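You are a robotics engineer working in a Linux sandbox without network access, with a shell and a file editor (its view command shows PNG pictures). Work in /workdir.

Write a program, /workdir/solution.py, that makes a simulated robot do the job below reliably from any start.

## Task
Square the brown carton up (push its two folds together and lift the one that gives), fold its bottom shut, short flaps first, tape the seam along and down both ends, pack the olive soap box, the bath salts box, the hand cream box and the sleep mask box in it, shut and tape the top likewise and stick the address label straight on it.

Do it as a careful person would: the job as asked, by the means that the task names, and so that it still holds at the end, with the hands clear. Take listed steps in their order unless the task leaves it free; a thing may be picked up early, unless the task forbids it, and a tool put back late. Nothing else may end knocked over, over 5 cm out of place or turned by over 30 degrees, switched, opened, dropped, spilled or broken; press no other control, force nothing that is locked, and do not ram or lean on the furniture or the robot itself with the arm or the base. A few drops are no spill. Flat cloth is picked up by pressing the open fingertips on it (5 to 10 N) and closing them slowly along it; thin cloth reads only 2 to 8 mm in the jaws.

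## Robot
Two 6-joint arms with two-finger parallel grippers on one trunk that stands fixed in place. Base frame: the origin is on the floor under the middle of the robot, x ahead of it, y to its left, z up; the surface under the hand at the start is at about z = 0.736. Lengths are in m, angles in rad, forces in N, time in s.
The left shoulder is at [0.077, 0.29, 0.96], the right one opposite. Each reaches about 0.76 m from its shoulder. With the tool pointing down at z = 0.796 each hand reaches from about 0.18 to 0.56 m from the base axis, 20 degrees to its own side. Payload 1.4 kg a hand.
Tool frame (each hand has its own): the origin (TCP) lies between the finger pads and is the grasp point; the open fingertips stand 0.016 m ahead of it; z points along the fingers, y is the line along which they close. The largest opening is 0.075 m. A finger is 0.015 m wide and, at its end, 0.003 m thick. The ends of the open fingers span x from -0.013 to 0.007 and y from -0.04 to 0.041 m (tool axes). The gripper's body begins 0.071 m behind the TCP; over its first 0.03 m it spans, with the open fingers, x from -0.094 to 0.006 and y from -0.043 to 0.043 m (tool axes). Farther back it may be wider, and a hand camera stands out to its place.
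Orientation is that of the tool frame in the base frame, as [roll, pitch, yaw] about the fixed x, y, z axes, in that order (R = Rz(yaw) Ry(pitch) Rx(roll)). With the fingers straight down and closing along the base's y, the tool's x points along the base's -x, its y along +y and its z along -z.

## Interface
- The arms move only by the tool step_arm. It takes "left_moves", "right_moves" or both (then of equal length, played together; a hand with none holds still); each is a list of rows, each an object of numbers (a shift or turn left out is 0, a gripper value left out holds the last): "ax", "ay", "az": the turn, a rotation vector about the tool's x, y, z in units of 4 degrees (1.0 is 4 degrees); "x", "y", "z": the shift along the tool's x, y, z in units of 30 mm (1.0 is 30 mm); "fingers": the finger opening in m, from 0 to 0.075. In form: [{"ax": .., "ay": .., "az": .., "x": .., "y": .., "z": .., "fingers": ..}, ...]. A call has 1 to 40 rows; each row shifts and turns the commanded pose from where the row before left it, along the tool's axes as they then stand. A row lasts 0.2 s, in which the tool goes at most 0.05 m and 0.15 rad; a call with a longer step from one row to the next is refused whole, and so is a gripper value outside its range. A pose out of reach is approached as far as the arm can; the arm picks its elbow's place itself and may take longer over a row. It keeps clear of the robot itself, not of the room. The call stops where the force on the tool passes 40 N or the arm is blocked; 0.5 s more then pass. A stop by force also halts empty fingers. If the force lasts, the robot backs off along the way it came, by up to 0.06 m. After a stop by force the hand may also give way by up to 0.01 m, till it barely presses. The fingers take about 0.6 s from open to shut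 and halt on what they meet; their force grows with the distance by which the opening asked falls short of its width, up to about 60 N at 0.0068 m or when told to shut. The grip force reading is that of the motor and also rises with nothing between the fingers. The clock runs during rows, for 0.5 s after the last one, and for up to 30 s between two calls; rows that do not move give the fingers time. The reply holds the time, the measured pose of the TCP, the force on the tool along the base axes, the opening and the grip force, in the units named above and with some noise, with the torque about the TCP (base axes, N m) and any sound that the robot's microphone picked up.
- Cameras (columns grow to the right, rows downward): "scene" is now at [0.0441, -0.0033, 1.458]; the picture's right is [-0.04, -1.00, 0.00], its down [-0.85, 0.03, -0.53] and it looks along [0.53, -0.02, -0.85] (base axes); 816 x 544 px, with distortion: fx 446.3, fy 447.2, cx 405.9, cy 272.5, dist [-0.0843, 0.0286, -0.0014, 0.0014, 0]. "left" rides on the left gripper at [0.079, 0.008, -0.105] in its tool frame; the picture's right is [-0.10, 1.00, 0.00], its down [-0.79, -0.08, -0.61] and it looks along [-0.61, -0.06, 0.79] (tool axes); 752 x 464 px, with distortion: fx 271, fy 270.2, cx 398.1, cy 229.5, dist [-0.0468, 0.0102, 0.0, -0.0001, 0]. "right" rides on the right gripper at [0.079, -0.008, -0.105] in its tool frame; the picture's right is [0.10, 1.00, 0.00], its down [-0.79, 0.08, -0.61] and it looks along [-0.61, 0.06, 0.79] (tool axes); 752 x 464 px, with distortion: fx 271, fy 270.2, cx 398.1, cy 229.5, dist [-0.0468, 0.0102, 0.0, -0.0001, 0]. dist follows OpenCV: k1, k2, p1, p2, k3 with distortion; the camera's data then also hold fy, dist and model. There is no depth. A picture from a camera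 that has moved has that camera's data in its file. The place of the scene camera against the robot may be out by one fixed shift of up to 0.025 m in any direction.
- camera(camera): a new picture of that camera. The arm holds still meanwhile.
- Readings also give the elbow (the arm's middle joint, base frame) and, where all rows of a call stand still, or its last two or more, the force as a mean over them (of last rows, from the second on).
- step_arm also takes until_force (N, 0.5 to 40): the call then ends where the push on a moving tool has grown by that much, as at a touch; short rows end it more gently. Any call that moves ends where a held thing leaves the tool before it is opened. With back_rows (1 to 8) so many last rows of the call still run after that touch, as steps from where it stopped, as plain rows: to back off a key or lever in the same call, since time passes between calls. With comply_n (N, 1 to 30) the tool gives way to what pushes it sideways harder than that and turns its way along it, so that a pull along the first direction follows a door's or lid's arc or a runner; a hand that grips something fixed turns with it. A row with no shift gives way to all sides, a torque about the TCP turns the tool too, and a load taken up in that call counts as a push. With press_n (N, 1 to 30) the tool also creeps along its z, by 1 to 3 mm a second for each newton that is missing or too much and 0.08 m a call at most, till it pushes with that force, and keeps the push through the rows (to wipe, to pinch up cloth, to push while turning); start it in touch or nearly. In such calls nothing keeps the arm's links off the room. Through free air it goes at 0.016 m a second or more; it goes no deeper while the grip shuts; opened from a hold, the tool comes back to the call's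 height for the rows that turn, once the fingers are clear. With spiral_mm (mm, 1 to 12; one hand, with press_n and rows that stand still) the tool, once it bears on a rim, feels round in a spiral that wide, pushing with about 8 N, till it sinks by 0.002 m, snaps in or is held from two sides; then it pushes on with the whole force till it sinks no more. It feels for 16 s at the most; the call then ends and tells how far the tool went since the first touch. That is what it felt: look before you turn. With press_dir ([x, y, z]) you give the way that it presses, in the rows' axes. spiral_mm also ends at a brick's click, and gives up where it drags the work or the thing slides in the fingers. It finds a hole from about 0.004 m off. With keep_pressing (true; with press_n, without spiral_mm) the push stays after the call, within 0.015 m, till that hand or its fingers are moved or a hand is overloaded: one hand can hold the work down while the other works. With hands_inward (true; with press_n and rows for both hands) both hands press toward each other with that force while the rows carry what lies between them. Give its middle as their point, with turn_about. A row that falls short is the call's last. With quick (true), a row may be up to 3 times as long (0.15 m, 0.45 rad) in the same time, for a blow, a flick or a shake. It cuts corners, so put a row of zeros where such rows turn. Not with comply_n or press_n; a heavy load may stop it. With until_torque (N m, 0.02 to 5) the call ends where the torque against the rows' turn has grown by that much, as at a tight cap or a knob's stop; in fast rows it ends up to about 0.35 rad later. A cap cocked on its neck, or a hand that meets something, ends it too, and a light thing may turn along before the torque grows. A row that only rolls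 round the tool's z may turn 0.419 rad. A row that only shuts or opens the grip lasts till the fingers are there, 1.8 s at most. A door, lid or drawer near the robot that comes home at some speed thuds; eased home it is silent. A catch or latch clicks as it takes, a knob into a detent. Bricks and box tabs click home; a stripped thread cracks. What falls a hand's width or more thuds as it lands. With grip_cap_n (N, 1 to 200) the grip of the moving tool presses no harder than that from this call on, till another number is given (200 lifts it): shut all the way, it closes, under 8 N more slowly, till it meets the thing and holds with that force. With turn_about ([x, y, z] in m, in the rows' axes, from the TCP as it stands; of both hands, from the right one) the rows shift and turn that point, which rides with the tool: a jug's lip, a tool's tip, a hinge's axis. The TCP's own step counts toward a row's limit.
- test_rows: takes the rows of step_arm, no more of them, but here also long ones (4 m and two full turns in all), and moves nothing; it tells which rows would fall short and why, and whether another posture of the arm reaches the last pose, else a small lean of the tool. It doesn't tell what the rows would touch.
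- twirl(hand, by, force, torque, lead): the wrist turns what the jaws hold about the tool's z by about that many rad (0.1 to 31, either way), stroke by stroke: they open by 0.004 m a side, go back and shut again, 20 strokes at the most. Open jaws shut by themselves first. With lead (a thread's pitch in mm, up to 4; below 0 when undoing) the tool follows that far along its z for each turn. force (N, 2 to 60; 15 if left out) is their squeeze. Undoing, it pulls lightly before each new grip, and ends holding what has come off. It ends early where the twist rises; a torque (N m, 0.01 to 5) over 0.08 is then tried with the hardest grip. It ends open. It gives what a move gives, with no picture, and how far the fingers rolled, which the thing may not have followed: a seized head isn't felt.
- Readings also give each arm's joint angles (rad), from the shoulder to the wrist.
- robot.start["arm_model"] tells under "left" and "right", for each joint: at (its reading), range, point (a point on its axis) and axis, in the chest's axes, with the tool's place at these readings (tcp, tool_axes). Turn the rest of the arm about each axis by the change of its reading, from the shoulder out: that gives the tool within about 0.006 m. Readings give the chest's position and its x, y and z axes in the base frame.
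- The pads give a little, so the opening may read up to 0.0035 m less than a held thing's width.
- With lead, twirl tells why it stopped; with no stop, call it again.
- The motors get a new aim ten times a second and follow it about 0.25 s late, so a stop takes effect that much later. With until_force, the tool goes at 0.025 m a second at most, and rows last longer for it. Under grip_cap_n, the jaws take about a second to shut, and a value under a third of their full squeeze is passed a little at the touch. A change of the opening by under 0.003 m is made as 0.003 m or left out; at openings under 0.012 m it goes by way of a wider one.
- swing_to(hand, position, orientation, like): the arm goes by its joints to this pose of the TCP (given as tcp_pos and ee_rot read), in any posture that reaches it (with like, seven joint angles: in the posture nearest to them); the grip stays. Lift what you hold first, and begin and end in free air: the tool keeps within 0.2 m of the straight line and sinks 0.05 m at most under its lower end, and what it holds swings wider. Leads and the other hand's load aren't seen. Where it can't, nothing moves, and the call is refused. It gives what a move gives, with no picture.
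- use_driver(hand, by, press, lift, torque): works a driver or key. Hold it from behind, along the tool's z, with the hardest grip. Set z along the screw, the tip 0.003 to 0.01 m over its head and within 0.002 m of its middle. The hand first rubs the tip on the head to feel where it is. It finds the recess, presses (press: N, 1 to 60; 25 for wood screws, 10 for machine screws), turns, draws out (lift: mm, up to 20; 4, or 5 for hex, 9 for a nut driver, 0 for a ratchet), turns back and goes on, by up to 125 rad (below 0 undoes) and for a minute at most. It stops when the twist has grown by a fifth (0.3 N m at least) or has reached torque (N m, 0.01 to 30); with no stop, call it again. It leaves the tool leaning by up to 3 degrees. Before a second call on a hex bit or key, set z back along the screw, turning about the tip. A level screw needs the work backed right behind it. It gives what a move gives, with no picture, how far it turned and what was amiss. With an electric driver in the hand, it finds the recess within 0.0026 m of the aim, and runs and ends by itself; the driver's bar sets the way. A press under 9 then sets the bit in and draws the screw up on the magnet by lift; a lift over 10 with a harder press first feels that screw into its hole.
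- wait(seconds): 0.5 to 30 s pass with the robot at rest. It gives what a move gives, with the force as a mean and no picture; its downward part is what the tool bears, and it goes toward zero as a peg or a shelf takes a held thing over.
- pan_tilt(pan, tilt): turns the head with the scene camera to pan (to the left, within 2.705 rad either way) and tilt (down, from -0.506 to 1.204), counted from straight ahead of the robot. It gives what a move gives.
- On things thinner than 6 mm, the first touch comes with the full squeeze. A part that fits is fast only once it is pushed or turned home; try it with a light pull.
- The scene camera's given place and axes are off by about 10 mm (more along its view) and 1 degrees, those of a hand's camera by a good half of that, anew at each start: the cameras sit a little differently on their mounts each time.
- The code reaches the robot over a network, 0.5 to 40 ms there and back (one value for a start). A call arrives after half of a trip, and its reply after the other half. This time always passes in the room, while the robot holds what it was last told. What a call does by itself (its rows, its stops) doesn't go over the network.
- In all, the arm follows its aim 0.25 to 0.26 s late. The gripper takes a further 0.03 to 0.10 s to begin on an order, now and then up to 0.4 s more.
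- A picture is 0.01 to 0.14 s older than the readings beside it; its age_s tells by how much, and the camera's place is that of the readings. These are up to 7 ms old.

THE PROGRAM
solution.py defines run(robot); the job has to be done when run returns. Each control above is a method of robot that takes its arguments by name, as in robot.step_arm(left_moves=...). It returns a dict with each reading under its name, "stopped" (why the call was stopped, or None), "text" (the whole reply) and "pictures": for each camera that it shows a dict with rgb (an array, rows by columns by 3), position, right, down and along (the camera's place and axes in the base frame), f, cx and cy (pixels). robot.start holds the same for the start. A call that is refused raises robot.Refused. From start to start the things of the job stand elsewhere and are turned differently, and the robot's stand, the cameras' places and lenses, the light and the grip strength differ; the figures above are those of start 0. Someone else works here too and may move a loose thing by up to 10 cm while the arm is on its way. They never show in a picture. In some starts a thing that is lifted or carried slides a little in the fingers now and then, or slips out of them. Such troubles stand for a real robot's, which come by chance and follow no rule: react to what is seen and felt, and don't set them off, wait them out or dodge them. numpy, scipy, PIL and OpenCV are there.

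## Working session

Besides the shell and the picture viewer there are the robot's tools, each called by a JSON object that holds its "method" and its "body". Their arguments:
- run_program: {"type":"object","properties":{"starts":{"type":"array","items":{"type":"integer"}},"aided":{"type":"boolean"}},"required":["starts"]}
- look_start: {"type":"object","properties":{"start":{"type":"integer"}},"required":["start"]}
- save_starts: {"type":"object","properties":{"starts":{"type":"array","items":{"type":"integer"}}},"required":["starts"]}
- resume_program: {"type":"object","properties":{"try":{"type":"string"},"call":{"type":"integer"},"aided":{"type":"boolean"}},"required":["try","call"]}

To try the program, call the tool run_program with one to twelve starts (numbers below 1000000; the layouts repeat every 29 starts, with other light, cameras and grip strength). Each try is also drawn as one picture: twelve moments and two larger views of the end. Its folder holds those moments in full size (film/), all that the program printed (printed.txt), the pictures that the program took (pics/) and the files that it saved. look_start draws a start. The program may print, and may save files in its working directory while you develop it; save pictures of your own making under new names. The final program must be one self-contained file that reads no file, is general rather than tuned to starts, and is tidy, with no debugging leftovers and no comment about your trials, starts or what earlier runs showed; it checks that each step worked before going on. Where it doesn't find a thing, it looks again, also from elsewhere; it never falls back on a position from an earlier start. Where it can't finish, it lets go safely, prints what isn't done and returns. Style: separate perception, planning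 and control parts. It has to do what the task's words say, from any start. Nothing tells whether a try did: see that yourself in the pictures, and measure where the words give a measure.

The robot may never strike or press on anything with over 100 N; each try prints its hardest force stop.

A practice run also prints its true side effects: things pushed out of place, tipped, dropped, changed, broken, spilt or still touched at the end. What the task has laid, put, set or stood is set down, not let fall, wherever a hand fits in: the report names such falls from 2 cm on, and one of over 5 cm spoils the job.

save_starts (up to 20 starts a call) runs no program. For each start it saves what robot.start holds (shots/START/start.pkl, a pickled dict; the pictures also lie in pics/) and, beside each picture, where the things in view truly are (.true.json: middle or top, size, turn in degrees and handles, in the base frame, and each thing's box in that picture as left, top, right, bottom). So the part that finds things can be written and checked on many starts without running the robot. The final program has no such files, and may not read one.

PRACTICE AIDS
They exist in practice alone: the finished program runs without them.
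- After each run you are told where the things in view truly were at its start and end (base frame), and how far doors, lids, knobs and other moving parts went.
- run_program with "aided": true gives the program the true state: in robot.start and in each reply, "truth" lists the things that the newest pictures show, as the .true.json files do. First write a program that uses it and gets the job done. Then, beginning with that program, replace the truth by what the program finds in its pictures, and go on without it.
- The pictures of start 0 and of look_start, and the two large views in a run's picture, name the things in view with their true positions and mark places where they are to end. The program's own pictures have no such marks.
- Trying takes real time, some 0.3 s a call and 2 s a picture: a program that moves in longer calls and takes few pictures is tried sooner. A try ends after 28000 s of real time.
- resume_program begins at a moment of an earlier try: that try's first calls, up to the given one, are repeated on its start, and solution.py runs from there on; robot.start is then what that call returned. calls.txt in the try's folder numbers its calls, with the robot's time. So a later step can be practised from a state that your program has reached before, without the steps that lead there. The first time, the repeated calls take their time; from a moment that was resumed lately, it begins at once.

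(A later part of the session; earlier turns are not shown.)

{"method": "run_program", "body": {"starts": [89,90,91,92,93,94,95,96,97,98,99,100], "aided": true}}

```text
start 89: the program ran to its end; ended at 1449 s after 785 calls; force stops 0; side effects: none; picture: runs/098_start89/film.png
truly, at the start (base frame, m): brown carton middle [0.534, -0.117, 0.742], turned -97.0 degrees; olive soap box middle [0.438, 0.154, 0.756], turned 140.0 degrees; brown carton inside top [0.489, -0.112, 0.824], turned -97.0 degrees; bath salts box middle [0.462, 0.265, 0.761], turned -42.0 degrees; hand cream box middle [0.529, 0.102, 0.756], turned -77.0 degrees; sleep mask box middle [0.625, 0.311, 0.754], turned -54.0 degrees; address label middle [0.644, 0.173, 0.816], turned -111.0 degrees; twine spool middle [0.523, 0.396, 0.783], turned -86.0 degrees; brown carton left bottom flap middle [0.451, -0.077, 0.749], turned to 0.0 degrees (shut 90.0, open 0.0); brown carton front bottom flap middle [0.443, -0.106, 0.742], turned to 0.0 degrees (shut 90.0, open 0.0); brown carton back bottom flap middle [0.423, -0.265, 0.752], turned to 0.0 degrees (shut 90.0, open 0.0); label feeder middle [0.668, 0.164, 0.778], turned -111.0 degrees; brown carton right bottom flap middle [0.424, -0.295, 0.745], turned to -0.0 degrees (shut 90.0, open 0.0); brown carton left wall middle [0.537, -0.087, 0.749], turned to 2.0 degrees (shut 90.0, open 0.0); brown carton back wall middle [0.514, -0.276, 0.752], turned to 178.0 degrees (shut 90.0, open 0.0)
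truly, at the end (base frame, m): brown carton middle [0.569, -0.133, 0.793], turned -69.0 degrees; address label middle [0.458, -0.174, 0.845], turned -159.0 degrees; brown carton right top flap middle [0.517, -0.23, 0.84], turned to 90.0 degrees (shut 90.0, open 0.0); brown carton right wall middle [0.532, -0.267, 0.793], turned to 89.1 degrees (shut 90.0, open 0.0); brown carton back top flap middle [0.454, -0.178, 0.843], turned to 90.2 degrees (shut 90.0, open 0.0); brown carton back wall middle [0.416, -0.193, 0.793], turned to 90.9 degrees (shut 90.0, open 0.0); note pad middle [0.588, -0.672, 0.747], turned -94.0 degrees
truly, parts that move: brown carton left bottom flap turns from 90 (shut) to 0 (open) degrees: 0 at the start, -42.6 to 131.6 on the way, 89.7 at the end; brown carton front bottom flap turns from 90 (shut) to 0 (open) degrees: 0 at the start, -3.1 to 90.3 on the way, 90 at the end; brown carton back bottom flap turns from 90 (shut) to 0 (open) degrees: 0 at the start, -1.6 to 90.3 on the way, 90 at the end; brown carton right bottom flap turns from 90 (shut) to 0 (open) degrees: -0 at the start, -5.6 to 130.8 on the way, 89.7 at the end; brown carton left wall turns from 90 (shut) to 0 (open) degrees: 2 at the start, 2 to 132 on the way, 89.1 at the end; brown carton back wall turns from 90 (shut) to 0 (open) degrees: 178 at the start, 48 to 178 on the way, 90.9 at the end; brown carton left top flap turns from 90 (shut) to 0 (open) degrees: 0 at the start, -0.5 to 131.8 on the way, 90 at the end; brown carton front top flap turns from 90 (shut) to 0 (open) degrees: 0 at the start, -1.5 to 90.3 on the way, 90.2 at the end

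start 90: the program ran to its end; ended at 1352 s after 747 calls; force stops 0; side effects: none; picture: runs/098_start90/film.png
truly, at the start (base frame, m): brown carton middle [0.402, -0.277, 0.737], turned -98.0 degrees; olive soap box middle [0.38, 0.002, 0.749], turned 7.0 degrees; brown carton inside top [0.358, -0.271, 0.819], turned -98.0 degrees; bath salts box middle [0.526, 0.123, 0.754], turned 6.0 degrees; hand cream box middle [0.365, -0.089, 0.749], turned 144.0 degrees; sleep mask box middle [0.411, 0.133, 0.748], turned 153.0 degrees; address label middle [0.631, -0.038, 0.81], turned -83.0 degrees; brown carton left bottom flap middle [0.32, -0.235, 0.744], turned to 0.0 degrees (shut 90.0, open 0.0); brown carton front bottom flap middle [0.312, -0.264, 0.737], turned to 0.0 degrees (shut 90.0, open 0.0); brown carton left wall middle [0.407, -0.247, 0.744], turned to 2.0 degrees (shut 90.0, open 0.0); twine spool middle [0.481, 0.225, 0.777], turned -96.0 degrees; brown carton left top flap middle [0.493, -0.259, 0.744], turned to 0.0 degrees (shut 90.0, open 0.0); brown carton back bottom flap middle [0.29, -0.423, 0.747], turned to 0.0 degrees (shut 90.0, open 0.0); brown carton front top flap middle [0.493, -0.289, 0.737], turned to 0.0 degrees (shut 90.0, open 0.0); brown carton back wall middle [0.381, -0.435, 0.747], turned to 178.0 degrees (shut 90.0, open 0.0); brown carton back top flap middle [0.471, -0.448, 0.747], turned to 0.0 degrees (shut 90.0, open 0.0)
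truly, at the end (base frame, m): brown carton middle [0.438, -0.182, 0.788], turned -82.0 degrees; address label middle [0.332, -0.198, 0.84], turned -171.0 degrees; brown carton right top flap middle [0.367, -0.265, 0.834], turned to 90.0 degrees (shut 90.0, open 0.0); red tape gun middle [0.437, -0.628, 0.764], turned 6.0 degrees; brown carton right wall middle [0.373, -0.305, 0.788], turned to 89.2 degrees (shut 90.0, open 0.0); brown carton back top flap middle [0.317, -0.201, 0.838], turned to 90.3 degrees (shut 90.0, open 0.0); brown carton front top flap middle [0.398, -0.187, 0.838], turned to 90.2 degrees (shut 90.0, open 0.0); brown carton back wall middle [0.277, -0.206, 0.788], turned to 90.8 degrees (shut 90.0, open 0.0); brown carton left top flap middle [0.348, -0.124, 0.834], turned to 90.0 degrees (shut 90.0, open 0.0); note pad middle [0.353, -0.838, 0.741], turned -104.0 degrees
truly, parts that move: brown carton left bottom flap turns from 90 (shut) to 0 (open) degrees: 0 at the start, -49.5 to 132.7 on the way, 89.7 at the end; brown carton front bottom flap turns from 90 (shut) to 0 (open) degrees: 0 at the start, -3.2 to 90.3 on the way, 90 at the end; brown carton left wall turns from 90 (shut) to 0 (open) degrees: 2 at the start, 2 to 135 on the way, 89.2 at the end; brown carton left top flap turns from 90 (shut) to 0 (open) degrees: 0 at the start, -1.4 to 128 on the way, 90 at the end; brown carton back bottom flap turns from 90 (shut) to 0 (open) degrees: 0 at the start, -1.9 to 90.3 on the way, 90 at the end; brown carton front top flap turns from 90 (shut) to 0 (open) degrees: 0 at the start, 0 to 90.3 on the way, 90.2 at the end; brown carton back wall turns from 90 (shut) to 0 (open) degrees: 178 at the start, 45 to 178 on the way, 90.8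 at the end; brown carton back top flap turns from 90 (shut) to 0 (open) degrees: 0 at the start, -2.7 to 90.3 on the way, 90.3 at the end

start 91: the program ran to its end; ended at 1324 s after 759 calls; force stops 0; side effects: none; picture: runs/098_start91/film.png
truly, at the start (base frame, m): brown carton middle [0.474, -0.181, 0.741], turned -88.0 degrees; olive soap box middle [0.349, -0.011, 0.755], turned 148.0 degrees; brown carton inside top [0.429, -0.182, 0.822], turned -88.0 degrees; bath salts box middle [0.313, 0.107, 0.76], turned 126.0 degrees; hand cream box middle [0.467, 0.001, 0.755], turned -37.0 degrees; sleep mask box middle [0.471, 0.157, 0.753], turned 58.0 degrees; address label middle [0.582, 0.032, 0.814], turned -88.0 degrees; brown carton left bottom flap middle [0.385, -0.154, 0.747], turned to 0.0 degrees (shut 90.0, open 0.0); brown carton front bottom flap middle [0.382, -0.184, 0.741], turned to 0.0 degrees (shut 90.0, open 0.0); twine spool middle [0.439, 0.278, 0.78], turned -88.0 degrees; brown carton left wall middle [0.473, -0.151, 0.747], turned to 2.0 degrees (shut 90.0, open 0.0); brown carton back bottom flap middle [0.387, -0.344, 0.75], turned to 0.0 degrees (shut 90.0, open 0.0); brown carton back wall middle [0.479, -0.341, 0.75], turned to 178.0 degrees (shut 90.0, open 0.0); brown carton left top flap middle [0.56, -0.148, 0.747], turned to 0.0 degrees (shut 90.0, open 0.0); brown carton front top flap middle [0.565, -0.178, 0.741], turned to 0.0 degrees (shut 90.0, open 0.0); brown carton back top flap middle [0.57, -0.338, 0.75], turned to 0.0 degrees (shut 90.0, open 0.0)
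truly, at the end (base frame, m): brown carton middle [0.51, -0.184, 0.791], turned -77.0 degrees; address label middle [0.404, -0.215, 0.844], turned -165.0 degrees; brown carton right top flap middle [0.446, -0.273, 0.838], turned to 90.0 degrees (shut 90.0, open 0.0); brown carton right wall middle [0.456, -0.313, 0.791], turned to 89.1 degrees (shut 90.0, open 0.0); red tape gun middle [0.51, -0.564, 0.768], turned 7.0 degrees; brown carton back top flap middle [0.391, -0.215, 0.842], turned to 90.2 degrees (shut 90.0, open 0.0); brown carton back wall middle [0.351, -0.224, 0.791], turned to 90.9 degrees (shut 90.0, open 0.0); brown carton front top flap middle [0.47, -0.193, 0.842], turned to 90.2 degrees (shut 90.0, open 0.0); brown carton left top flap middle [0.415, -0.135, 0.838], turned to 90.0 degrees (shut 90.0, open 0.0); note pad middle [0.463, -0.792, 0.745], turned -96.0 degrees
truly, parts that move: brown carton left bottom flap turns from 90 (shut) to 0 (open) degrees: 0 at the start, -39.6 to 131.7 on the way, 89.7 at the end; brown carton front bottom flap turns from 90 (shut) to 0 (open) degrees: 0 at the start, -4 to 90.3 on the way, 90 at the end; brown carton left wall turns from 90 (shut) to 0 (open) degrees: 2 at the start, 2 to 132 on the way, 89.1 at the end; brown carton back bottom flap turns from 90 (shut) to 0 (open) degrees: 0 at the start, -1.4 to 90.3 on the way, 90 at the end; brown carton back wall turns from 90 (shut) to 0 (open) degrees: 178 at the start, 48 to 178 on the way, 90.9 at the end; brown carton left top flap turns from 90 (shut) to 0 (open) degrees: 0 at the start, -3.1 to 129 on the way, 90 at the end; brown carton front top flap turns from 90 (shut) to 0 (open) degrees: 0 at the start, 0 to 90.3 on the way, 90.2 at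 the end; brown carton back top flap turns from 90 (shut) to 0 (open) degrees: 0 at the start, -3.2 to 90.3 on the way, 90.2 at the end
Trouble with packing the olive soap box: an arm was stopped: stopped in row 4 (right hand): the held thing left the tool; the comm
Trouble with shutting and taping the top: the tape gun in the hand is not to be seen.

start 92: the program ran to its end; ended at 1361 s after 720 calls; force stops 0; side effects: none; picture: runs/098_start92/film.png
truly, at the start (base frame, m): brown carton middle [0.502, -0.065, 0.738], turned -82.0 degrees; olive soap box middle [0.446, 0.149, 0.752], turned 52.0 degrees; brown carton inside top [0.458, -0.072, 0.819], turned -82.0 degrees; bath salts box middle [0.442, 0.331, 0.757], turned -39.0 degrees; hand cream box middle [0.545, 0.127, 0.752], turned 59.0 degrees; sleep mask box middle [0.636, 0.297, 0.75], turned -110.0 degrees; address label middle [0.663, 0.133, 0.811], turned -83.0 degrees; brown carton left bottom flap middle [0.411, -0.048, 0.744], turned to 0.0 degrees (shut 90.0, open 0.0); twine spool middle [0.547, 0.369, 0.783], turned -92.0 degrees; brown carton front bottom flap middle [0.412, -0.078, 0.738], turned to 0.0 degrees (shut 90.0, open 0.0); brown carton left wall middle [0.498, -0.036, 0.744], turned to 2.0 degrees (shut 90.0, open 0.0); brown carton back bottom flap middle [0.434, -0.237, 0.747], turned to 0.0 degrees (shut 90.0, open 0.0); label feeder middle [0.689, 0.136, 0.773], turned -83.0 degrees; brown carton left top flap middle [0.585, -0.024, 0.744], turned to 0.0 degrees (shut 90.0, open 0.0); brown carton back wall middle [0.524, -0.224, 0.747], turned to 178.0 degrees (shut 90.0, open 0.0); brown carton front top flap middle [0.593, -0.053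, 0.738], turned to 0.0 degrees (shut 90.0, open 0.0)
truly, at the end (base frame, m): brown carton middle [0.539, -0.132, 0.788], turned -58.0 degrees; address label middle [0.442, -0.195, 0.841], turned -149.0 degrees; brown carton right top flap middle [0.506, -0.236, 0.835], turned to 90.0 degrees (shut 90.0, open 0.0); brown carton back top flap middle [0.434, -0.197, 0.839], turned to 90.2 degrees (shut 90.0, open 0.0); note pad middle [0.492, -0.699, 0.742], turned -100.0 degrees; brown carton back wall middle [0.399, -0.218, 0.788], turned to 90.2 degrees (shut 90.0, open 0.0); brown carton right wall middle [0.528, -0.27, 0.788], turned to 89.8 degrees (shut 90.0, open 0.0); red tape gun middle [0.639, -0.452, 0.765], turned -4.0 degrees; brown carton front top flap middle [0.504, -0.153, 0.839], turned to 90.2 degrees (shut 90.0, open 0.0)
truly, parts that move: brown carton left bottom flap turns from 90 (shut) to 0 (open) degrees: 0 at the start, -39.9 to 132.1 on the way, 89.7 at the end; brown carton front bottom flap turns from 90 (shut) to 0 (open) degrees: 0 at the start, -2.6 to 90.3 on the way, 90 at the end; brown carton left wall turns from 90 (shut) to 0 (open) degrees: 2 at the start, 2 to 135 on the way, 89.8 at the end; brown carton back bottom flap turns from 90 (shut) to 0 (open) degrees: 0 at the start, -1.4 to 90.3 on the way, 90 at the end; brown carton left top flap turns from 90 (shut) to 0 (open) degrees: 0 at the start, -0.9 to 128.6 on the way, 90 at the end; brown carton back wall turns from 90 (shut) to 0 (open) degrees: 178 at the start, 45 to 178 on the way, 90.2 at the end; brown carton front top flap turns from 90 (shut) to 0 (open) degrees: 0 at the start, -1.5 to 90.3 on the way, 90.2 at the end; brown carton back top flap turns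 from 90 (shut) to 0 (open) degrees: 0 at the start, -2.6 to 90.3 on the way, 90.2 at the end

start 93: the program ran to its end; ended at 1334 s after 736 calls; force stops 0; side effects: none; picture: runs/098_start93/film.png
truly, at the start (base frame, m): brown carton middle [0.443, -0.179, 0.744], turned -72.0 degrees; olive soap box middle [0.492, 0.085, 0.756], turned -105.0 degrees; brown carton inside top [0.401, -0.193, 0.826], turned -72.0 degrees; bath salts box middle [0.337, 0.239, 0.761], turned -109.0 degrees; hand cream box middle [0.563, 0.266, 0.756], turned -83.0 degrees; sleep mask box middle [0.467, 0.19, 0.754], turned -73.0 degrees; address label middle [0.65, 0.01, 0.817], turned -68.0 degrees; brown carton left bottom flap middle [0.351, -0.178, 0.751], turned to 0.0 degrees (shut 90.0, open 0.0); brown carton front bottom flap middle [0.357, -0.207, 0.744], turned to 0.0 degrees (shut 90.0, open 0.0); brown carton left wall middle [0.434, -0.15, 0.751], turned to 2.0 degrees (shut 90.0, open 0.0); brown carton left top flap middle [0.517, -0.123, 0.751], turned to 0.0 degrees (shut 90.0, open 0.0); brown carton front top flap middle [0.53, -0.151, 0.744], turned to 0.0 degrees (shut 90.0, open 0.0); twine spool middle [0.447, 0.334, 0.789], turned -89.0 degrees; brown carton back bottom flap middle [0.406, -0.359, 0.753], turned to 0.0 degrees (shut 90.0, open 0.0); brown carton back wall middle [0.493, -0.331, 0.753], turned to 178.0 degrees (shut 90.0, open 0.0); brown carton back top flap middle [0.58, -0.303, 0.753], turned to 0.0 degrees (shut 90.0, open 0.0)
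truly, at the end (base frame, m): brown carton middle [0.463, -0.138, 0.794], turned -72.0 degrees; address label middle [0.351, -0.167, 0.847], turned -160.0 degrees; brown carton right top flap middle [0.408, -0.232, 0.841], turned to 90.0 degrees (shut 90.0, open 0.0); brown carton right wall middle [0.42, -0.27, 0.795], turned to 89.6 degrees (shut 90.0, open 0.0); brown carton back top flap middle [0.347, -0.177, 0.845], turned to 90.2 degrees (shut 90.0, open 0.0); red tape gun middle [0.589, -0.502, 0.771], turned 10.0 degrees; note pad middle [0.464, -0.736, 0.748], turned -97.0 degrees; brown carton back wall middle [0.308, -0.19, 0.795], turned to 90.4 degrees (shut 90.0, open 0.0); brown carton front top flap middle [0.425, -0.151, 0.845], turned to 90.2 degrees (shut 90.0, open 0.0)
truly, parts that move: brown carton left bottom flap turns from 90 (shut) to 0 (open) degrees: 0 at the start, -39.7 to 131 on the way, 89.7 at the end; brown carton front bottom flap turns from 90 (shut) to 0 (open) degrees: 0 at the start, -3.5 to 90.3 on the way, 90 at the end; brown carton left wall turns from 90 (shut) to 0 (open) degrees: 2 at the start, 2 to 130.7 on the way, 89.6 at the end; brown carton left top flap turns from 90 (shut) to 0 (open) degrees: 0 at the start, -1.4 to 130.2 on the way, 90 at the end; brown carton front top flap turns from 90 (shut) to 0 (open) degrees: 0 at the start, -1.5 to 90.3 on the way, 90.2 at the end; brown carton back bottom flap turns from 90 (shut) to 0 (open) degrees: 0 at the start, -2 to 90.3 on the way, 90 at the end; brown carton back wall turns from 90 (shut) to 0 (open) degrees: 178 at the start, 49.3 to 178 on the way, 90.4 at the end; brown carton back top flap turns from 90 (shut) to 0 (open) degrees: 0 at the start, -3.3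 to 90.3 on the way, 90.2 at the end

start 94: the program ran to its end; ended at 1316 s after 726 calls; force stops 0; side effects: none; picture: runs/098_start94/film.png
truly, at the start (base frame, m): brown carton middle [0.39, -0.135, 0.744], turned -87.0 degrees; olive soap box middle [0.34, 0.112, 0.756], turned 162.0 degrees; brown carton inside top [0.345, -0.138, 0.826], turned -87.0 degrees; bath salts box middle [0.647, 0.137, 0.761], turned -68.0 degrees; hand cream box middle [0.493, 0.272, 0.756], turned 65.0 degrees; sleep mask box middle [0.347, 0.201, 0.754], turned -9.0 degrees; address label middle [0.444, 0.111, 0.817], turned -92.0 degrees; brown carton left bottom flap middle [0.301, -0.11, 0.751], turned to 0.0 degrees (shut 90.0, open 0.0); brown carton front bottom flap middle [0.299, -0.14, 0.744], turned to 0.0 degrees (shut 90.0, open 0.0); brown carton left wall middle [0.388, -0.105, 0.751], turned to 2.0 degrees (shut 90.0, open 0.0); label feeder middle [0.47, 0.11, 0.78], turned -92.0 degrees; twine spool middle [0.428, 0.365, 0.784], turned -88.0 degrees; brown carton left top flap middle [0.476, -0.101, 0.751], turned to 0.0 degrees (shut 90.0, open 0.0); brown carton front top flap middle [0.481, -0.131, 0.744], turned to 0.0 degrees (shut 90.0, open 0.0); brown carton back bottom flap middle [0.306, -0.3, 0.754], turned to 0.0 degrees (shut 90.0, open 0.0); brown carton back wall middle [0.398, -0.295, 0.754], turned to 178.0 degrees (shut 90.0, open 0.0)
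truly, at the end (base frame, m): brown carton middle [0.49, -0.108, 0.795], turned -56.0 degrees; address label middle [0.4, -0.173, 0.847], turned -144.0 degrees; red tape gun middle [0.54, -0.467, 0.771], turned 28.0 degrees; note pad middle [0.453, -0.704, 0.748], turned -96.0 degrees; brown carton right top flap middle [0.463, -0.214, 0.841], turned to 90.0 degrees (shut 90.0, open 0.0); brown carton back top flap middle [0.39, -0.179, 0.845], turned to 90.2 degrees (shut 90.0, open 0.0); brown carton right wall middle [0.486, -0.248, 0.795], turned to 89.2 degrees (shut 90.0, open 0.0); brown carton back wall middle [0.356, -0.202, 0.795], turned to 90.8 degrees (shut 90.0, open 0.0); brown carton front top flap middle [0.457, -0.131, 0.845], turned to 90.2 degrees (shut 90.0, open 0.0)
truly, parts that move: brown carton left bottom flap turns from 90 (shut) to 0 (open) degrees: 0 at the start, -39.4 to 131.5 on the way, 89.7 at the end; brown carton front bottom flap turns from 90 (shut) to 0 (open) degrees: 0 at the start, -3.6 to 90.3 on the way, 90 at the end; brown carton left wall turns from 90 (shut) to 0 (open) degrees: 2 at the start, 2 to 132.3 on the way, 89.2 at the end; brown carton left top flap turns from 90 (shut) to 0 (open) degrees: 0 at the start, -2.9 to 129.4 on the way, 90 at the end; brown carton front top flap turns from 90 (shut) to 0 (open) degrees: 0 at the start, -0.4 to 90.3 on the way, 90.2 at the end; brown carton back bottom flap turns from 90 (shut) to 0 (open) degrees: 0 at the start, -1.3 to 90.3 on the way, 90 at the end; brown carton back wall turns from 90 (shut) to 0 (open) degrees: 178 at the start, 47.7 to 178 on the way, 90.8 at the end; brown carton back top flap turns from 90 (shut) to 0 (open) degrees: 0 at the start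, -3.6 to 90.3 on the way, 90.2 at the end
Trouble with packing the olive soap box: the olive soap box is not where it was.

start 95: the program ran to its end; ended at 1455 s after 734 calls; force stops 0; side effects: none; picture: runs/098_start95/film.png
truly, at the start (base frame, m): brown carton middle [0.426, -0.206, 0.742], turned -73.0 degrees; olive soap box middle [0.433, 0.027, 0.755], turned 14.0 degrees; brown carton inside top [0.383, -0.219, 0.824], turned -73.0 degrees; bath salts box middle [0.295, -0.012, 0.76], turned -39.0 degrees; hand cream box middle [0.298, 0.099, 0.755], turned 53.0 degrees; sleep mask box middle [0.481, 0.177, 0.753], turned -131.0 degrees; address label middle [0.584, 0.041, 0.816], turned -110.0 degrees; twine spool middle [0.392, 0.285, 0.781], turned -88.0 degrees; brown carton left bottom flap middle [0.334, -0.202, 0.749], turned to 0.0 degrees (shut 90.0, open 0.0); brown carton front bottom flap middle [0.339, -0.232, 0.742], turned to 0.0 degrees (shut 90.0, open 0.0); brown carton left wall middle [0.417, -0.177, 0.749], turned to 2.0 degrees (shut 90.0, open 0.0); brown carton left top flap middle [0.501, -0.152, 0.749], turned to 0.0 degrees (shut 90.0, open 0.0); brown carton back bottom flap middle [0.385, -0.385, 0.752], turned to 0.0 degrees (shut 90.0, open 0.0); brown carton front top flap middle [0.513, -0.179, 0.742], turned to 0.0 degrees (shut 90.0, open 0.0); brown carton back wall middle [0.472, -0.359, 0.752], turned to 178.0 degrees (shut 90.0, open 0.0); toilet roll middle [0.612, 0.281, 0.792], turned 92.0 degrees
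truly, at the end (base frame, m): brown carton middle [0.521, 0.13, 0.793], turned -121.0 degrees; brown carton inside top [0.451, 0.172, 0.748], turned -121.0 degrees; bath salts box middle [0.44, 0.175, 0.765], turned -120.0 degrees; sleep mask box middle [0.393, 0.185, 0.759], turned 59.0 degrees; address label middle [0.584, 0.041, 0.816], turned -110.0 degrees; red tape gun middle [0.452, -0.591, 0.769], turned 40.0 degrees; brown carton back top flap middle [0.376, 0.214, 0.884], turned to -4.9 degrees (shut 90.0, open 0.0); brown carton front top flap middle [0.498, 0.143, 0.875], turned to 40.2 degrees (shut 90.0, open 0.0); brown carton left top flap middle [0.487, 0.232, 0.842], turned to 87.2 degrees (shut 90.0, open 0.0); brown carton right top flap middle [0.413, 0.11, 0.843], turned to 85.2 degrees (shut 90.0, open 0.0); note pad middle [0.412, -0.785, 0.746], turned -96.0 degrees; brown carton back wall middle [0.379, 0.212, 0.793], turned to 90.9 degrees (shut 90.0, open 0.0); brown carton left wall middle [0.507, 0.267, 0.793], turned to 89.1 degrees (shut 90.0, open 0.0); brown carton right wall middle [0.392, 0.075, 0.793], turned to 89.1 degrees (shut 90.0, open 0.0)
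truly, parts that move: brown carton left bottom flap turns from 90 (shut) to 0 (open) degrees: 0 at the start, -41.3 to 129.9 on the way, 89.7 at the end; brown carton front bottom flap turns from 90 (shut) to 0 (open) degrees: 0 at the start, -3.4 to 90.3 on the way, 89.9 at the end; brown carton left wall turns from 90 (shut) to 0 (open) degrees: 2 at the start, 2 to 130.8 on the way, 89.1 at the end; brown carton left top flap turns from 90 (shut) to 0 (open) degrees: 0 at the start, -0.9 to 129.6 on the way, 87.2 at the end; brown carton back bottom flap turns from 90 (shut) to 0 (open) degrees: 0 at the start, -1.5 to 90.3 on the way, 90 at the end; brown carton front top flap turns from 90 (shut) to 0 (open) degrees: 0 at the start, -1.2 to 81.2 on the way, 40.2 at the end; brown carton back wall turns from 90 (shut) to 0 (open) degrees: 178 at the start, 49.2 to 178 on the way, 90.9 at the end; brown carton back top flap turns from 90 (shut) to 0 (open) degrees: 0 at the start, -4.9 to 74 on the way, -4.9 at the end
Trouble with packing the bath salts box: the bath salts box is not where it was.
Trouble with shutting and taping the top: an arm was stopped: stopped in row 5 (right hand): the held thing left the tool; the com
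Trouble with shutting and taping the top: the carton is not to be seen.
Trouble with shutting and taping the top: the carton is not to be seen.
Trouble with shutting and taping the top: the carton is not to be seen.
Trouble with shutting and taping the top: the carton is not to be seen.
Trouble with shutting and taping the top: the carton is not to be seen.

start 96: the program ran to its end; ended at 1467 s after 774 calls; force stops 0; side effects: none; picture: runs/098_start96/film.png
truly, at the start (base frame, m): brown carton middle [0.384, -0.274, 0.75], turned 0.0 degrees; olive soap box middle [0.365, -0.052, 0.763], turned 88.0 degrees; brown carton inside top [0.384, -0.319, 0.832], turned 0.0 degrees; bath salts box middle [0.329, 0.107, 0.768], turned -108.0 degrees; hand cream box middle [0.44, -0.069, 0.763], turned 71.0 degrees; sleep mask box middle [0.442, 0.129, 0.761], turned -167.0 degrees; address label middle [0.563, -0.021, 0.824], turned -71.0 degrees; brown carton left wall middle [0.354, -0.274, 0.757], turned to 2.0 degrees (shut 90.0, open 0.0); brown carton left bottom flap middle [0.354, -0.362, 0.757], turned to 0.0 degrees (shut 90.0, open 0.0); brown carton left top flap middle [0.354, -0.187, 0.757], turned to 0.0 degrees (shut 90.0, open 0.0); brown carton front bottom flap middle [0.384, -0.365, 0.75], turned to 0.0 degrees (shut 90.0, open 0.0); twine spool middle [0.421, 0.229, 0.791], turned -93.0 degrees; brown carton front top flap middle [0.384, -0.183, 0.75], turned to 0.0 degrees (shut 90.0, open 0.0); brown carton back wall middle [0.544, -0.274, 0.76], turned to 178.0 degrees (shut 90.0, open 0.0); brown carton back bottom flap middle [0.544, -0.365, 0.76], turned to 0.0 degrees (shut 90.0, open 0.0); brown carton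 back top flap middle [0.544, -0.183, 0.76], turned to 0.0 degrees (shut 90.0, open 0.0)
truly, at the end (base frame, m): brown carton middle [0.402, -0.209, 0.801], turned -80.0 degrees; address label middle [0.287, -0.226, 0.853], turned -168.0 degrees; brown carton right top flap middle [0.334, -0.293, 0.848], turned to 90.0 degrees (shut 90.0, open 0.0); red tape gun middle [0.43, -0.564, 0.777], turned -18.0 degrees; brown carton right wall middle [0.341, -0.333, 0.801], turned to 89.8 degrees (shut 90.0, open 0.0); brown carton back top flap middle [0.281, -0.231, 0.851], turned to 90.3 degrees (shut 90.0, open 0.0); brown carton front top flap middle [0.362, -0.216, 0.851], turned to 90.2 degrees (shut 90.0, open 0.0); brown carton back wall middle [0.241, -0.238, 0.801], turned to 90.2 degrees (shut 90.0, open 0.0); brown carton left top flap middle [0.309, -0.153, 0.848], turned to 90.0 degrees (shut 90.0, open 0.0); twine spool middle [0.421, 0.229, 0.791], turned -93.0 degrees; note pad middle [0.346, -0.838, 0.755], turned -101.0 degrees
truly, parts that move: brown carton left wall turns from 90 (shut) to 0 (open) degrees: 2 at the start, 2 to 135 on the way, 89.8 at the end; brown carton left bottom flap turns from 90 (shut) to 0 (open) degrees: 0 at the start, -41.5 to 131 on the way, 89.7 at the end; brown carton left top flap turns from 90 (shut) to 0 (open) degrees: 0 at the start, -1.1 to 133.6 on the way, 90 at the end; brown carton front bottom flap turns from 90 (shut) to 0 (open) degrees: 0 at the start, -3.1 to 90.3 on the way, 90 at the end; brown carton front top flap turns from 90 (shut) to 0 (open) degrees: 0 at the start, -2.1 to 90.3 on the way, 90.2 at the end; brown carton back wall turns from 90 (shut) to 0 (open) degrees: 178 at the start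, 45 to 178 on the way, 90.2 at the end; brown carton back bottom flap turns from 90 (shut) to 0 (open) degrees: 0 at the start, -1.4 to 90.3 on the way, 90 at the end; brown carton back top flap turns from 90 (shut) to 0 (open) degrees: 0 at the start, -2.7 to 90.3 on the way, 90.3 at the end

start 97: the program ran to its end; ended at 1448 s after 758 calls; force stops 0; side effects: none; picture: runs/098_start97/film.png
truly, at the start (base frame, m): brown carton middle [0.544, -0.253, 0.749], turned -115.0 degrees; olive soap box middle [0.485, 0.015, 0.763], turned -82.0 degrees; brown carton inside top [0.504, -0.234, 0.831], turned -115.0 degrees; bath salts box middle [0.456, 0.103, 0.768], turned -1.0 degrees; hand cream box middle [0.59, -0.003, 0.763], turned -83.0 degrees; sleep mask box middle [0.618, 0.153, 0.761], turned 133.0 degrees; address label middle [0.706, -0.002, 0.823], turned -76.0 degrees; brown carton front bottom flap middle [0.462, -0.215, 0.749], turned to 0.0 degrees (shut 90.0, open 0.0); brown carton left bottom flap middle [0.478, -0.189, 0.756], turned to 0.0 degrees (shut 90.0, open 0.0); brown carton back bottom flap middle [0.394, -0.359, 0.759], turned to 0.0 degrees (shut 90.0, open 0.0); brown carton left wall middle [0.557, -0.226, 0.756], turned to 2.0 degrees (shut 90.0, open 0.0); brown carton back wall middle [0.477, -0.398, 0.759], turned to 178.0 degrees (shut 90.0, open 0.0); brown carton left top flap middle [0.636, -0.263, 0.756], turned to 0.0 degrees (shut 90.0, open 0.0); brown carton front top flap middle [0.627, -0.292, 0.749], turned to 0.0 degrees (shut 90.0, open 0.0); twine spool middle [0.58, 0.261, 0.79], turned -96.0 degrees; brown carton back top flap middle [0.559, -0.437, 0.759], turned to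 0.0 degrees (shut 90.0, open 0.0)
truly, at the end (base frame, m): brown carton middle [0.528, -0.048, 0.8], turned -93.0 degrees; bath salts box middle [0.49, -0.071, 0.775], turned 90.0 degrees; sleep mask box middle [0.428, -0.089, 0.794], turned 88.0 degrees; address label middle [0.706, -0.002, 0.823], turned -76.0 degrees; red tape gun middle [0.473, -0.587, 0.777], turned 37.0 degrees; brown carton left top flap middle [0.451, 0.037, 0.875], turned to 45.6 degrees (shut 90.0, open 0.0); brown carton right top flap middle [0.441, -0.166, 0.886], turned to -12.4 degrees (shut 90.0, open 0.0); brown carton back top flap middle [0.364, -0.043, 0.891], turned to -1.1 degrees (shut 90.0, open 0.0); note pad middle [0.466, -0.803, 0.753], turned -104.0 degrees; brown carton front top flap middle [0.528, -0.048, 0.891], turned to 0.2 degrees (shut 90.0, open 0.0); brown carton right wall middle [0.441, -0.157, 0.8], turned to 88.9 degrees (shut 90.0, open 0.0); brown carton left wall middle [0.452, 0.066, 0.8], turned to 88.9 degrees (shut 90.0, open 0.0)
truly, parts that move: brown carton front bottom flap turns from 90 (shut) to 0 (open) degrees: 0 at the start, -3.7 to 90.3 on the way, 90 at the end; brown carton left bottom flap turns from 90 (shut) to 0 (open) degrees: 0 at the start, -39.7 to 129.7 on the way, 89.7 at the end; brown carton back bottom flap turns from 90 (shut) to 0 (open) degrees: 0 at the start, -1.3 to 90.3 on the way, 90 at the end; brown carton left wall turns from 90 (shut) to 0 (open) degrees: 2 at the start, 2 to 130.1 on the way, 88.9 at the end; brown carton back wall turns from 90 (shut) to 0 (open) degrees: 178 at the start, 49.9 to 178 on the way, 91.1 at the end; brown carton left top flap turns from 90 (shut) to 0 (open) degrees: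 0 at the start, -4.1 to 88.9 on the way, 45.6 at the end; brown carton front top flap turns from 90 (shut) to 0 (open) degrees: 0 at the start, -1.5 to 1.7 on the way, 0.2 at the end; brown carton back top flap turns from 90 (shut) to 0 (open) degrees: 0 at the start, -1.1 to 2.5 on the way, -1.1 at the end
Trouble with packing the hand cream box: the hand cream box is not to be seen.
Trouble with packing the hand cream box: the hand cream box is not to be seen.
Trouble with packing the sleep mask box: an arm was stopped: stopped in row 10 (left hand): the arm was blocked (forearm on someth
Trouble with shutting and taping the top: the arms have no room for it.
Trouble with shutting and taping the top: the arms have no room for it.
Trouble with shutting and taping the top: the arms have no room for it.
Trouble with shutting and taping the top: the arms have no room for it.
Trouble with shutting and taping the top: the arms have no room for it.
Trouble with shutting and taping the top: the arms have no room for it.

start 98: the program ran to its end; ended at 1300 s after 701 calls; force stops 0; side effects: none; picture: runs/098_start98/film.png
truly, at the start (base frame, m): brown carton middle [0.532, -0.187, 0.738], turned -96.0 degrees; olive soap box middle [0.569, 0.157, 0.75], turned 138.0 degrees; brown carton inside top [0.487, -0.183, 0.819], turned -96.0 degrees; bath salts box middle [0.434, 0.136, 0.755], turned 27.0 degrees; hand cream box middle [0.615, -0.007, 0.75], turned -149.0 degrees; sleep mask box middle [0.412, 0.272, 0.748], turned -115.0 degrees; address label middle [0.661, 0.119, 0.811], turned -88.0 degrees; brown carton left bottom flap middle [0.448, -0.148, 0.744], turned to 0.0 degrees (shut 90.0, open 0.0); brown carton front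 bottom flap middle [0.441, -0.178, 0.738], turned to 0.0 degrees (shut 90.0, open 0.0); twine spool middle [0.529, 0.314, 0.782], turned -89.0 degrees; brown carton left wall middle [0.535, -0.157, 0.744], turned to 2.0 degrees (shut 90.0, open 0.0); brown carton back bottom flap middle [0.425, -0.337, 0.747], turned to 0.0 degrees (shut 90.0, open 0.0); brown carton right bottom flap middle [0.426, -0.367, 0.74], turned to -0.0 degrees (shut 90.0, open 0.0); brown carton back wall middle [0.516, -0.346, 0.747], turned to 178.0 degrees (shut 90.0, open 0.0); brown carton left top flap middle [0.622, -0.166, 0.744], turned to 0.0 degrees (shut 90.0, open 0.0); brown carton front top flap middle [0.623, -0.196, 0.738], turned to 0.0 degrees (shut 90.0, open 0.0)
truly, at the end (base frame, m): brown carton middle [0.55, -0.091, 0.788], turned -53.0 degrees; address label middle [0.457, -0.163, 0.841], turned -145.0 degrees; brown carton back top flap middle [0.453, -0.166, 0.839], turned to 90.3 degrees (shut 90.0, open 0.0); brown carton back wall middle [0.42, -0.19, 0.788], turned to 90.2 degrees (shut 90.0, open 0.0); brown carton right top flap middle [0.528, -0.197, 0.835], turned to 90.0 degrees (shut 90.0, open 0.0); red tape gun middle [0.646, -0.527, 0.765], turned 27.0 degrees; note pad middle [0.539, -0.756, 0.742], turned -97.0 degrees; brown carton right wall middle [0.553, -0.23, 0.788], turned to 89.8 degrees (shut 90.0, open 0.0)
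truly, parts that move: brown carton left bottom flap turns from 90 (shut) to 0 (open) degrees: 0 at the start, -41 to 130.1 on the way, 89.7 at the end; brown carton front bottom flap turns from 90 (shut) to 0 (open) degrees: 0 at the start, -3.4 to 90.3 on the way, 90 at the end; brown carton left wall turns from 90 (shut) to 0 (open) degrees: 2 at the start, 2 to 133.2 on the way, 89.8 at the end; brown carton back bottom flap turns from 90 (shut) to 0 (open) degrees: 0 at the start, -1.5 to 90.3 on the way, 90 at the end; brown carton right bottom flap turns from 90 (shut) to 0 (open) degrees: -0 at the start, -5.5 to 130.5 on the way, 89.7 at the end; brown carton back wall turns from 90 (shut) to 0 (open) degrees: 178 at the start, 46.8 to 178 on the way, 90.2 at the end; brown carton left top flap turns from 90 (shut) to 0 (open) degrees: 0 at the start, -3.1 to 133.7 on the way, 90 at the end; brown carton front top flap turns from 90 (shut) to 0 (open) degrees: 0 at the start, -1 to 90.3 on the way, 90.2 at the end

start 99: the program ran to its end; ended at 1311 s after 700 calls; force stops 0; side effects: supply cream on the floor; supply cream broken; supply cream was dropped, not set down; picture: runs/098_start99/film.png
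truly, at the start (base frame, m): brown carton middle [0.518, -0.205, 0.743], turned -80.0 degrees; olive soap box middle [0.456, 0.074, 0.755], turned -109.0 degrees; brown carton inside top [0.474, -0.213, 0.825], turned -80.0 degrees; bath salts box middle [0.54, 0.114, 0.76], turned -69.0 degrees; hand cream box middle [0.59, -0.002, 0.755], turned 124.0 degrees; sleep mask box middle [0.748, 0.125, 0.754], turned 137.0 degrees; address label middle [0.729, -0.009, 0.816], turned -117.0 degrees; brown carton left bottom flap middle [0.427, -0.191, 0.75], turned to 0.0 degrees (shut 90.0, open 0.0); brown carton front bottom flap middle [0.428, -0.221, 0.743], turned to 0.0 degrees (shut 90.0, open 0.0); brown carton left wall middle [0.513, -0.175, 0.75], turned to 2.0 degrees (shut 90.0, open 0.0); brown carton back bottom flap middle [0.457, -0.379, 0.752], turned to 0.0 degrees (shut 90.0, open 0.0); twine spool middle [0.573, 0.273, 0.786], turned -94.0 degrees; brown carton left top flap middle [0.599, -0.16, 0.75], turned to 0.0 degrees (shut 90.0, open 0.0); brown carton front top flap middle [0.608, -0.189, 0.743], turned to 0.0 degrees (shut 90.0, open 0.0); brown carton back wall middle [0.547, -0.362, 0.752], turned to 178.0 degrees (shut 90.0, open 0.0)
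truly, at the end (base frame, m): brown carton middle [0.505, -0.292, 0.794], turned -91.0 degrees; olive soap box middle [0.473, -0.264, 0.762], turned 91.0 degrees; hand cream box middle [0.248, -0.485, 0.015], turned -62.0 degrees; sleep mask box middle [0.748, 0.125, 0.754], turned 137.0 degrees; address label middle [0.729, -0.009, 0.816], turned -117.0 degrees; brown carton right top flap middle [0.422, -0.405, 0.881], turned to 0.7 degrees (shut 90.0, open 0.0); brown carton back top flap middle [0.343, -0.295, 0.885], turned to 1.3 degrees (shut 90.0, open 0.0); brown carton right wall middle [0.422, -0.405, 0.794], turned to 87.6 degrees (shut 90.0, open 0.0); red tape gun middle [0.459, -0.591, 0.77], turned 38.0 degrees; brown carton front top flap middle [0.506, -0.292, 0.885], turned to -1.3 degrees (shut 90.0, open 0.0); brown carton back wall middle [0.342, -0.295, 0.794], turned to 92.4 degrees (shut 90.0, open 0.0); brown carton back bottom flap middle [0.382, -0.296, 0.743], turned to 90.2 degrees (shut 90.0, open 0.0); brown carton left top flap middle [0.425, -0.182, 0.881], turned to 0.2 degrees (shut 90.0, open 0.0); brown carton front bottom flap middle [0.465, -0.291, 0.743], turned to 90.2 degrees (shut 90.0, open 0.0); brown carton left wall middle [0.425, -0.182, 0.794], turned to 87.6 degrees (shut 90.0, open 0.0); brown carton left bottom flap middle [0.426, -0.222, 0.747], turned to 89.9 degrees (shut 90.0, open 0.0)
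truly, parts that move: brown carton left bottom flap turns from 90 (shut) to 0 (open) degrees: 0 at the start, -36.8 to 131.8 on the way, 89.9 at the end; brown carton front bottom flap turns from 90 (shut) to 0 (open) degrees: 0 at the start, -3.1 to 90.3 on the way, 90.2 at the end; brown carton left wall turns from 90 (shut) to 0 (open) degrees: 2 at the start, 2 to 135 on the way, 87.6 at the end; brown carton back bottom flap turns from 90 (shut) to 0 (open) degrees: 0 at the start, -1.5 to 90.3 on the way, 90.2 at the end; brown carton left top flap turns from 90 (shut) to 0 (open) degrees: 0 at the start, -1.5 to 0.2 on the way, 0.2 at the end; brown carton front top flap turns from 90 (shut) to 0 (open) degrees: 0 at the start, -1.3 to 1.4 on the way, -1.3 at the end; brown carton back wall turns from 90 (shut) to 0 (open) degrees: 178 at the start, 45 to 178 on the way, 92.4 at the end; brown carton back top flap turns from 90 (shut) to 0 (open) degrees: 0 at the start, -1.2 to 3.5 on the way, 1.3 at the end
Trouble with packing the hand cream box: the right hand has slipped or is caught.
Trouble with packing the hand cream box: the hand cream box is not to be seen.
Trouble with packing the hand cream box: the hand cream box is not to be seen.
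Trouble with packing the hand cream box: the hand cream box is not to be seen.
Trouble with packing the hand cream box: the hand cream box is not to be seen.
Trouble with packing the hand cream box: the hand cream box is not to be seen.

start 100: the program ran to its end; ended at 1142 s after 626 calls; force stops 0; side effects: none; picture: runs/098_start100/film.png
truly, at the start (base frame, m): brown carton middle [0.348, -0.061, 0.733], turned -70.0 degrees; olive soap box middle [0.383, 0.144, 0.748], turned -74.0 degrees; brown carton inside top [0.306, -0.076, 0.815], turned -70.0 degrees; bath salts box middle [0.277, 0.344, 0.753], turned 62.0 degrees; hand cream box middle [0.469, 0.34, 0.748], turned -50.0 degrees; sleep mask box middle [0.365, 0.244, 0.745], turned -2.0 degrees; address label middle [0.563, 0.17, 0.807], turned -78.0 degrees; brown carton left wall middle [0.337, -0.033, 0.74], turned to 2.0 degrees (shut 90.0, open 0.0); brown carton left bottom flap middle [0.255, -0.063, 0.74], turned to 0.0 degrees (shut 90.0, open 0.0); brown carton front bottom flap middle [0.262, -0.093, 0.733], turned to 0.0 degrees (shut 90.0, open 0.0); brown carton left top flap middle [0.419, -0.002, 0.74], turned to 0.0 degrees (shut 90.0, open 0.0); brown carton front top flap middle [0.434, -0.029, 0.733], turned to 0.0 degrees (shut 90.0, open 0.0); brown carton back wall middle [0.403, -0.211, 0.743], turned to 178.0 degrees (shut 90.0, open 0.0); brown carton back bottom flap middle [0.318, -0.242, 0.743], turned to 0.0 degrees (shut 90.0, open 0.0); brown carton back top flap middle [0.489, -0.179, 0.743], turned to 0.0 degrees (shut 90.0, open 0.0); twine spool middle [0.366, 0.418, 0.776], turned -85.0 degrees
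truly, at the end (base frame, m): brown carton middle [0.475, -0.121, 0.784], turned -63.0 degrees; address label middle [0.37, -0.172, 0.836], turned -151.0 degrees; red tape gun middle [0.507, -0.43, 0.76], turned 0.0 degrees; note pad middle [0.456, -0.649, 0.737], turned -93.0 degrees; brown carton right top flap middle [0.435, -0.221, 0.831], turned to 90.0 degrees (shut 90.0, open 0.0); brown carton right wall middle [0.453, -0.258, 0.784], turned to 90.1 degrees (shut 90.0, open 0.0); brown carton back top flap middle [0.365, -0.177, 0.834], turned to 90.2 degrees (shut 90.0, open 0.0); brown carton back wall middle [0.329, -0.195, 0.784], turned to 89.9 degrees (shut 90.0, open 0.0); brown carton front top flap middle [0.439, -0.14, 0.834], turned to 90.2 degrees (shut 90.0, open 0.0)
truly, parts that move: brown carton left wall turns from 90 (shut) to 0 (open) degrees: 2 at the start, 2 to 135 on the way, 90.1 at the end; brown carton left bottom flap turns from 90 (shut) to 0 (open) degrees: 0 at the start, -42.4 to 130.5 on the way, 89.7 at the end; brown carton front bottom flap turns from 90 (shut) to 0 (open) degrees: 0 at the start, -3.3 to 90.3 on the way, 90 at the end; brown carton left top flap turns from 90 (shut) to 0 (open) degrees: 0 at the start, -0.4 to 131.3 on the way, 90 at the end; brown carton front top flap turns from 90 (shut) to 0 (open) degrees: 0 at the start, -2.2 to 90.3 on the way, 90.2 at the end; brown carton back wall turns from 90 (shut) to 0 (open) degrees: 178 at the start, 45 to 178 on the way, 89.9 at the end; brown carton back bottom flap turns from 90 (shut) to 0 (open) degrees: 0 at the start, -1.1 to 90.3 on the way, 90 at the end; brown carton back top flap turns from 90 (shut) to 0 (open) degrees: 0 at the start, -2.3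 to 90.3 on the way, 90.2 at the end
```

```bash
cd /workdir; sed -n '/== step 8/,$p' runs/098_start95/log.txt | cut -c1-220 | head -14; cat dev/tr.sh; grep -n "fold_flaps\|draw\|grip\|seize\|bend\|approach\|back_off\|perform" runs/098_start95/trace.txt | tail -22 | cut -c1-200
```

```text
== step 8 at call 514 t 957 cpu 177
> #514 shift_open (0.44 -0.11 -85) 
> #529 tuck (0.43 -0.12 -86) 
> #551 fold (0.46 -0.13 -57) 
> #592 tape (0.45 -0.14 -59) 
  #602 stopped in row 5 (right hand): the held thing left the tool; the commanded pose is now the measured one
Trouble with shutting and taping the top: an arm was stopped: stopped in row 5 (right hand): the held thing left the tool; the commanded pose is now the measured one.
#614 find gun d[-6 -18 0] r[0 0 0] ERR d[-3 -7 0] r[0 0 -1]
> #617 move_gun (0.46 -0.58 39) 
#620 gun d[13 1 0] r[0 0 2] ERR d[10 -7 0] r[0 0 0]
#632 find gun d[-14 -4 0] r[0 0 -1] ERR d[-4 -6 0] r[0 0 -1]
> #632 shift_open (0.42 -0.18 -64) 
  #642 heard: thud | stopped in row 13 (left hand): the held thing left the tool; the commanded pose is now the measured one
#662 find carton d[-313 181 5] r[0 0 -57] th91 up[-5 85 40 87] lo[90 90 90 90] FAILED ag0.02
#!/bin/bash
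# tr.sh run from to
awk -F'[# ]' -v a=$2 -v b=$3 '$2>=a&&$2<=b' $(ls -d /workdir/runs/$1* | head -1)/trace.txt | sed 's/ z\[-\?[01]\..*th/ th/; s/\[0 0 0 0 0 0 0 0\]//; s/ lag//g' | cut -c1-170
448:#568 fold_flaps:314 r lag[0 0 -1] P[0 -1 1] w0.0 C[433 -118 794] y-87 z[-0. 0.01 -1. ] th88 [90 90 90 0 -1 70 0 70]
449:#569 fold_flaps:316 r lag[1 0 1] P[0 0 -2] w0.0 C[433 -118 794] y-87 z[-0. 0.01 -1. ] th88 [90 90 90 0 -1 99 0 109]
450:#570 bend:290 l lag[1 2 1] P[0 -1 -2] w2.6 C[434 -118 793] y-88 z[-0. 0. -1.] th88 [90 90 90 0 -1 99 44 109]
451:#571 fold_flaps:318 r lag[-1 -1 0] P[0 -1 1] w0.0 C[434 -118 793] y-88 z[-0. 0. -1.] th88 [90 90 90 0 -1 89 44 84]
452:#572 approach:281 r lag[-1 -1 -3] P[-1 0 1] w39.9 C[434 -118 793] y-88 z[-0. 0. -1.] th88 [90 90 90 0 -1 89 44 84]
453:#573 approach:281 r lag[-1 2 -1] P[0 0 0] w39.9 C[434 -118 793] y-88 z[-0. 0. -1.] th88 [90 90 90 0 -1 89 44 84]
454:#574 approach:281 r lag[1 0 -2] P[-1 -1 1] w39.9 C[434 -118 793] y-88 z[-0. 0. -1.] th88 [90 90 90 0 -1 89 44 84]
456:#578 seize:286 r lag[2 2 2] P[-1 -1 1] w39.9 C[434 -118 793] y-88 z[-0. -0. -1.] th88 [90 0 90 90 -1 89 44 84]
457:#579 seize:287 r lag[-3 2 0] P[0 -1 1] w3.0 C[443 -117 793] y-87 z[-0. -0. -1.] th88 [90 0 90 90 10 88 43 85]
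458:#580 bend:290 r lag[4 -1 3] P[-1 0 -1] w2.6 C[439 -119 793] y-87 z[-0. -0. -1.] th89 [90 0 90 90 42 87 43 87]
459:#581 fold_flaps:325 l lag[5 2 8] P[0 -1 -5] w2.6 r lag[4 0 -1] P[-2 -1 -4] w2.6 C[439 -118 794] y-87 z[-0.01 -0. -1. ] th89 [90 0 90 90 81 89 74 89]
460:#582 fold_flaps:326 l lag[3 -1 1] P[0 1 0] w2.6 r lag[1 1 2] P[-2 -1 0] w2.6 C[439 -119 794] y-87 z[-0. 0. -1.] th89 [90 0 90 90 41 87 41 87]
461:#583 fold_flaps:327 r lag[1 1 2] P[-1 -1 0] w32.3 C[439 -119 794] y-87 z[-0. 0. -1.] th89 [90 0 90 90 41 87 41 87]
462:#584 fold_flaps:328 r lag[-1 2 -1] P[-2 -2 1] w32.3 C[439 -119 794] y-87 z[-0. 0. -1.] th89 [90 0 90 90 41 87 41 87]
464:#586 draw:339 l lag[-5 -3 2] P[1 1 0] w2.6 C[450 -140 793] y-59 z[-0. -0. -1.] th89 [90 0 90 90 41 87 42 87]
465:#587 draw:340 l lag[-2 -2 1] P[0 0 0] w32.7 C[450 -140 793] y-59 z[-0. -0. -1.] th89 [90 0 90 90 41 87 38 87]
466:#588 draw:341 l lag[1 1 1] P[0 -1 -1] w32.7 C[450 -140 793] y-59 z[-0. -0. -1.] th89 [90 0 90 90 41 87 38 87]
478:#605 perform:157 l lag[0 0 0] P[0 0 0] w0.0 r lag[8 5 8] P[-1 -1 -2] w0.0 C[449 -140 793] y-59 z[-0.01 -0. -1. ] th89 [0 0 0 0 0 87 0 0]
479:#606 back_off:793 r lag[0 3 -3] P[-1 0 2] w0.0
501:#639 draw:339 l lag[9 3 5] P[-1 -1 0] w2.6 C[443 -204 793] y-63 z[0. 0. -1.] th89 [0 0 0 0 42 87 40 87]
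502:#640 draw:340 l lag[4 0 2] P[-1 2 1] w32.7 C[444 -204 793] y-63 z[-0. -0. -1.] th89 [0 0 0 0 42 87 38 87]
503:#641 draw:341 l lag[3 0 1] P[0 -1 -1] w32.7 C[444 -204 793] y-63 z[-0. -0. -1.] th89 [0 0 0 0 42 87 38 87]
```

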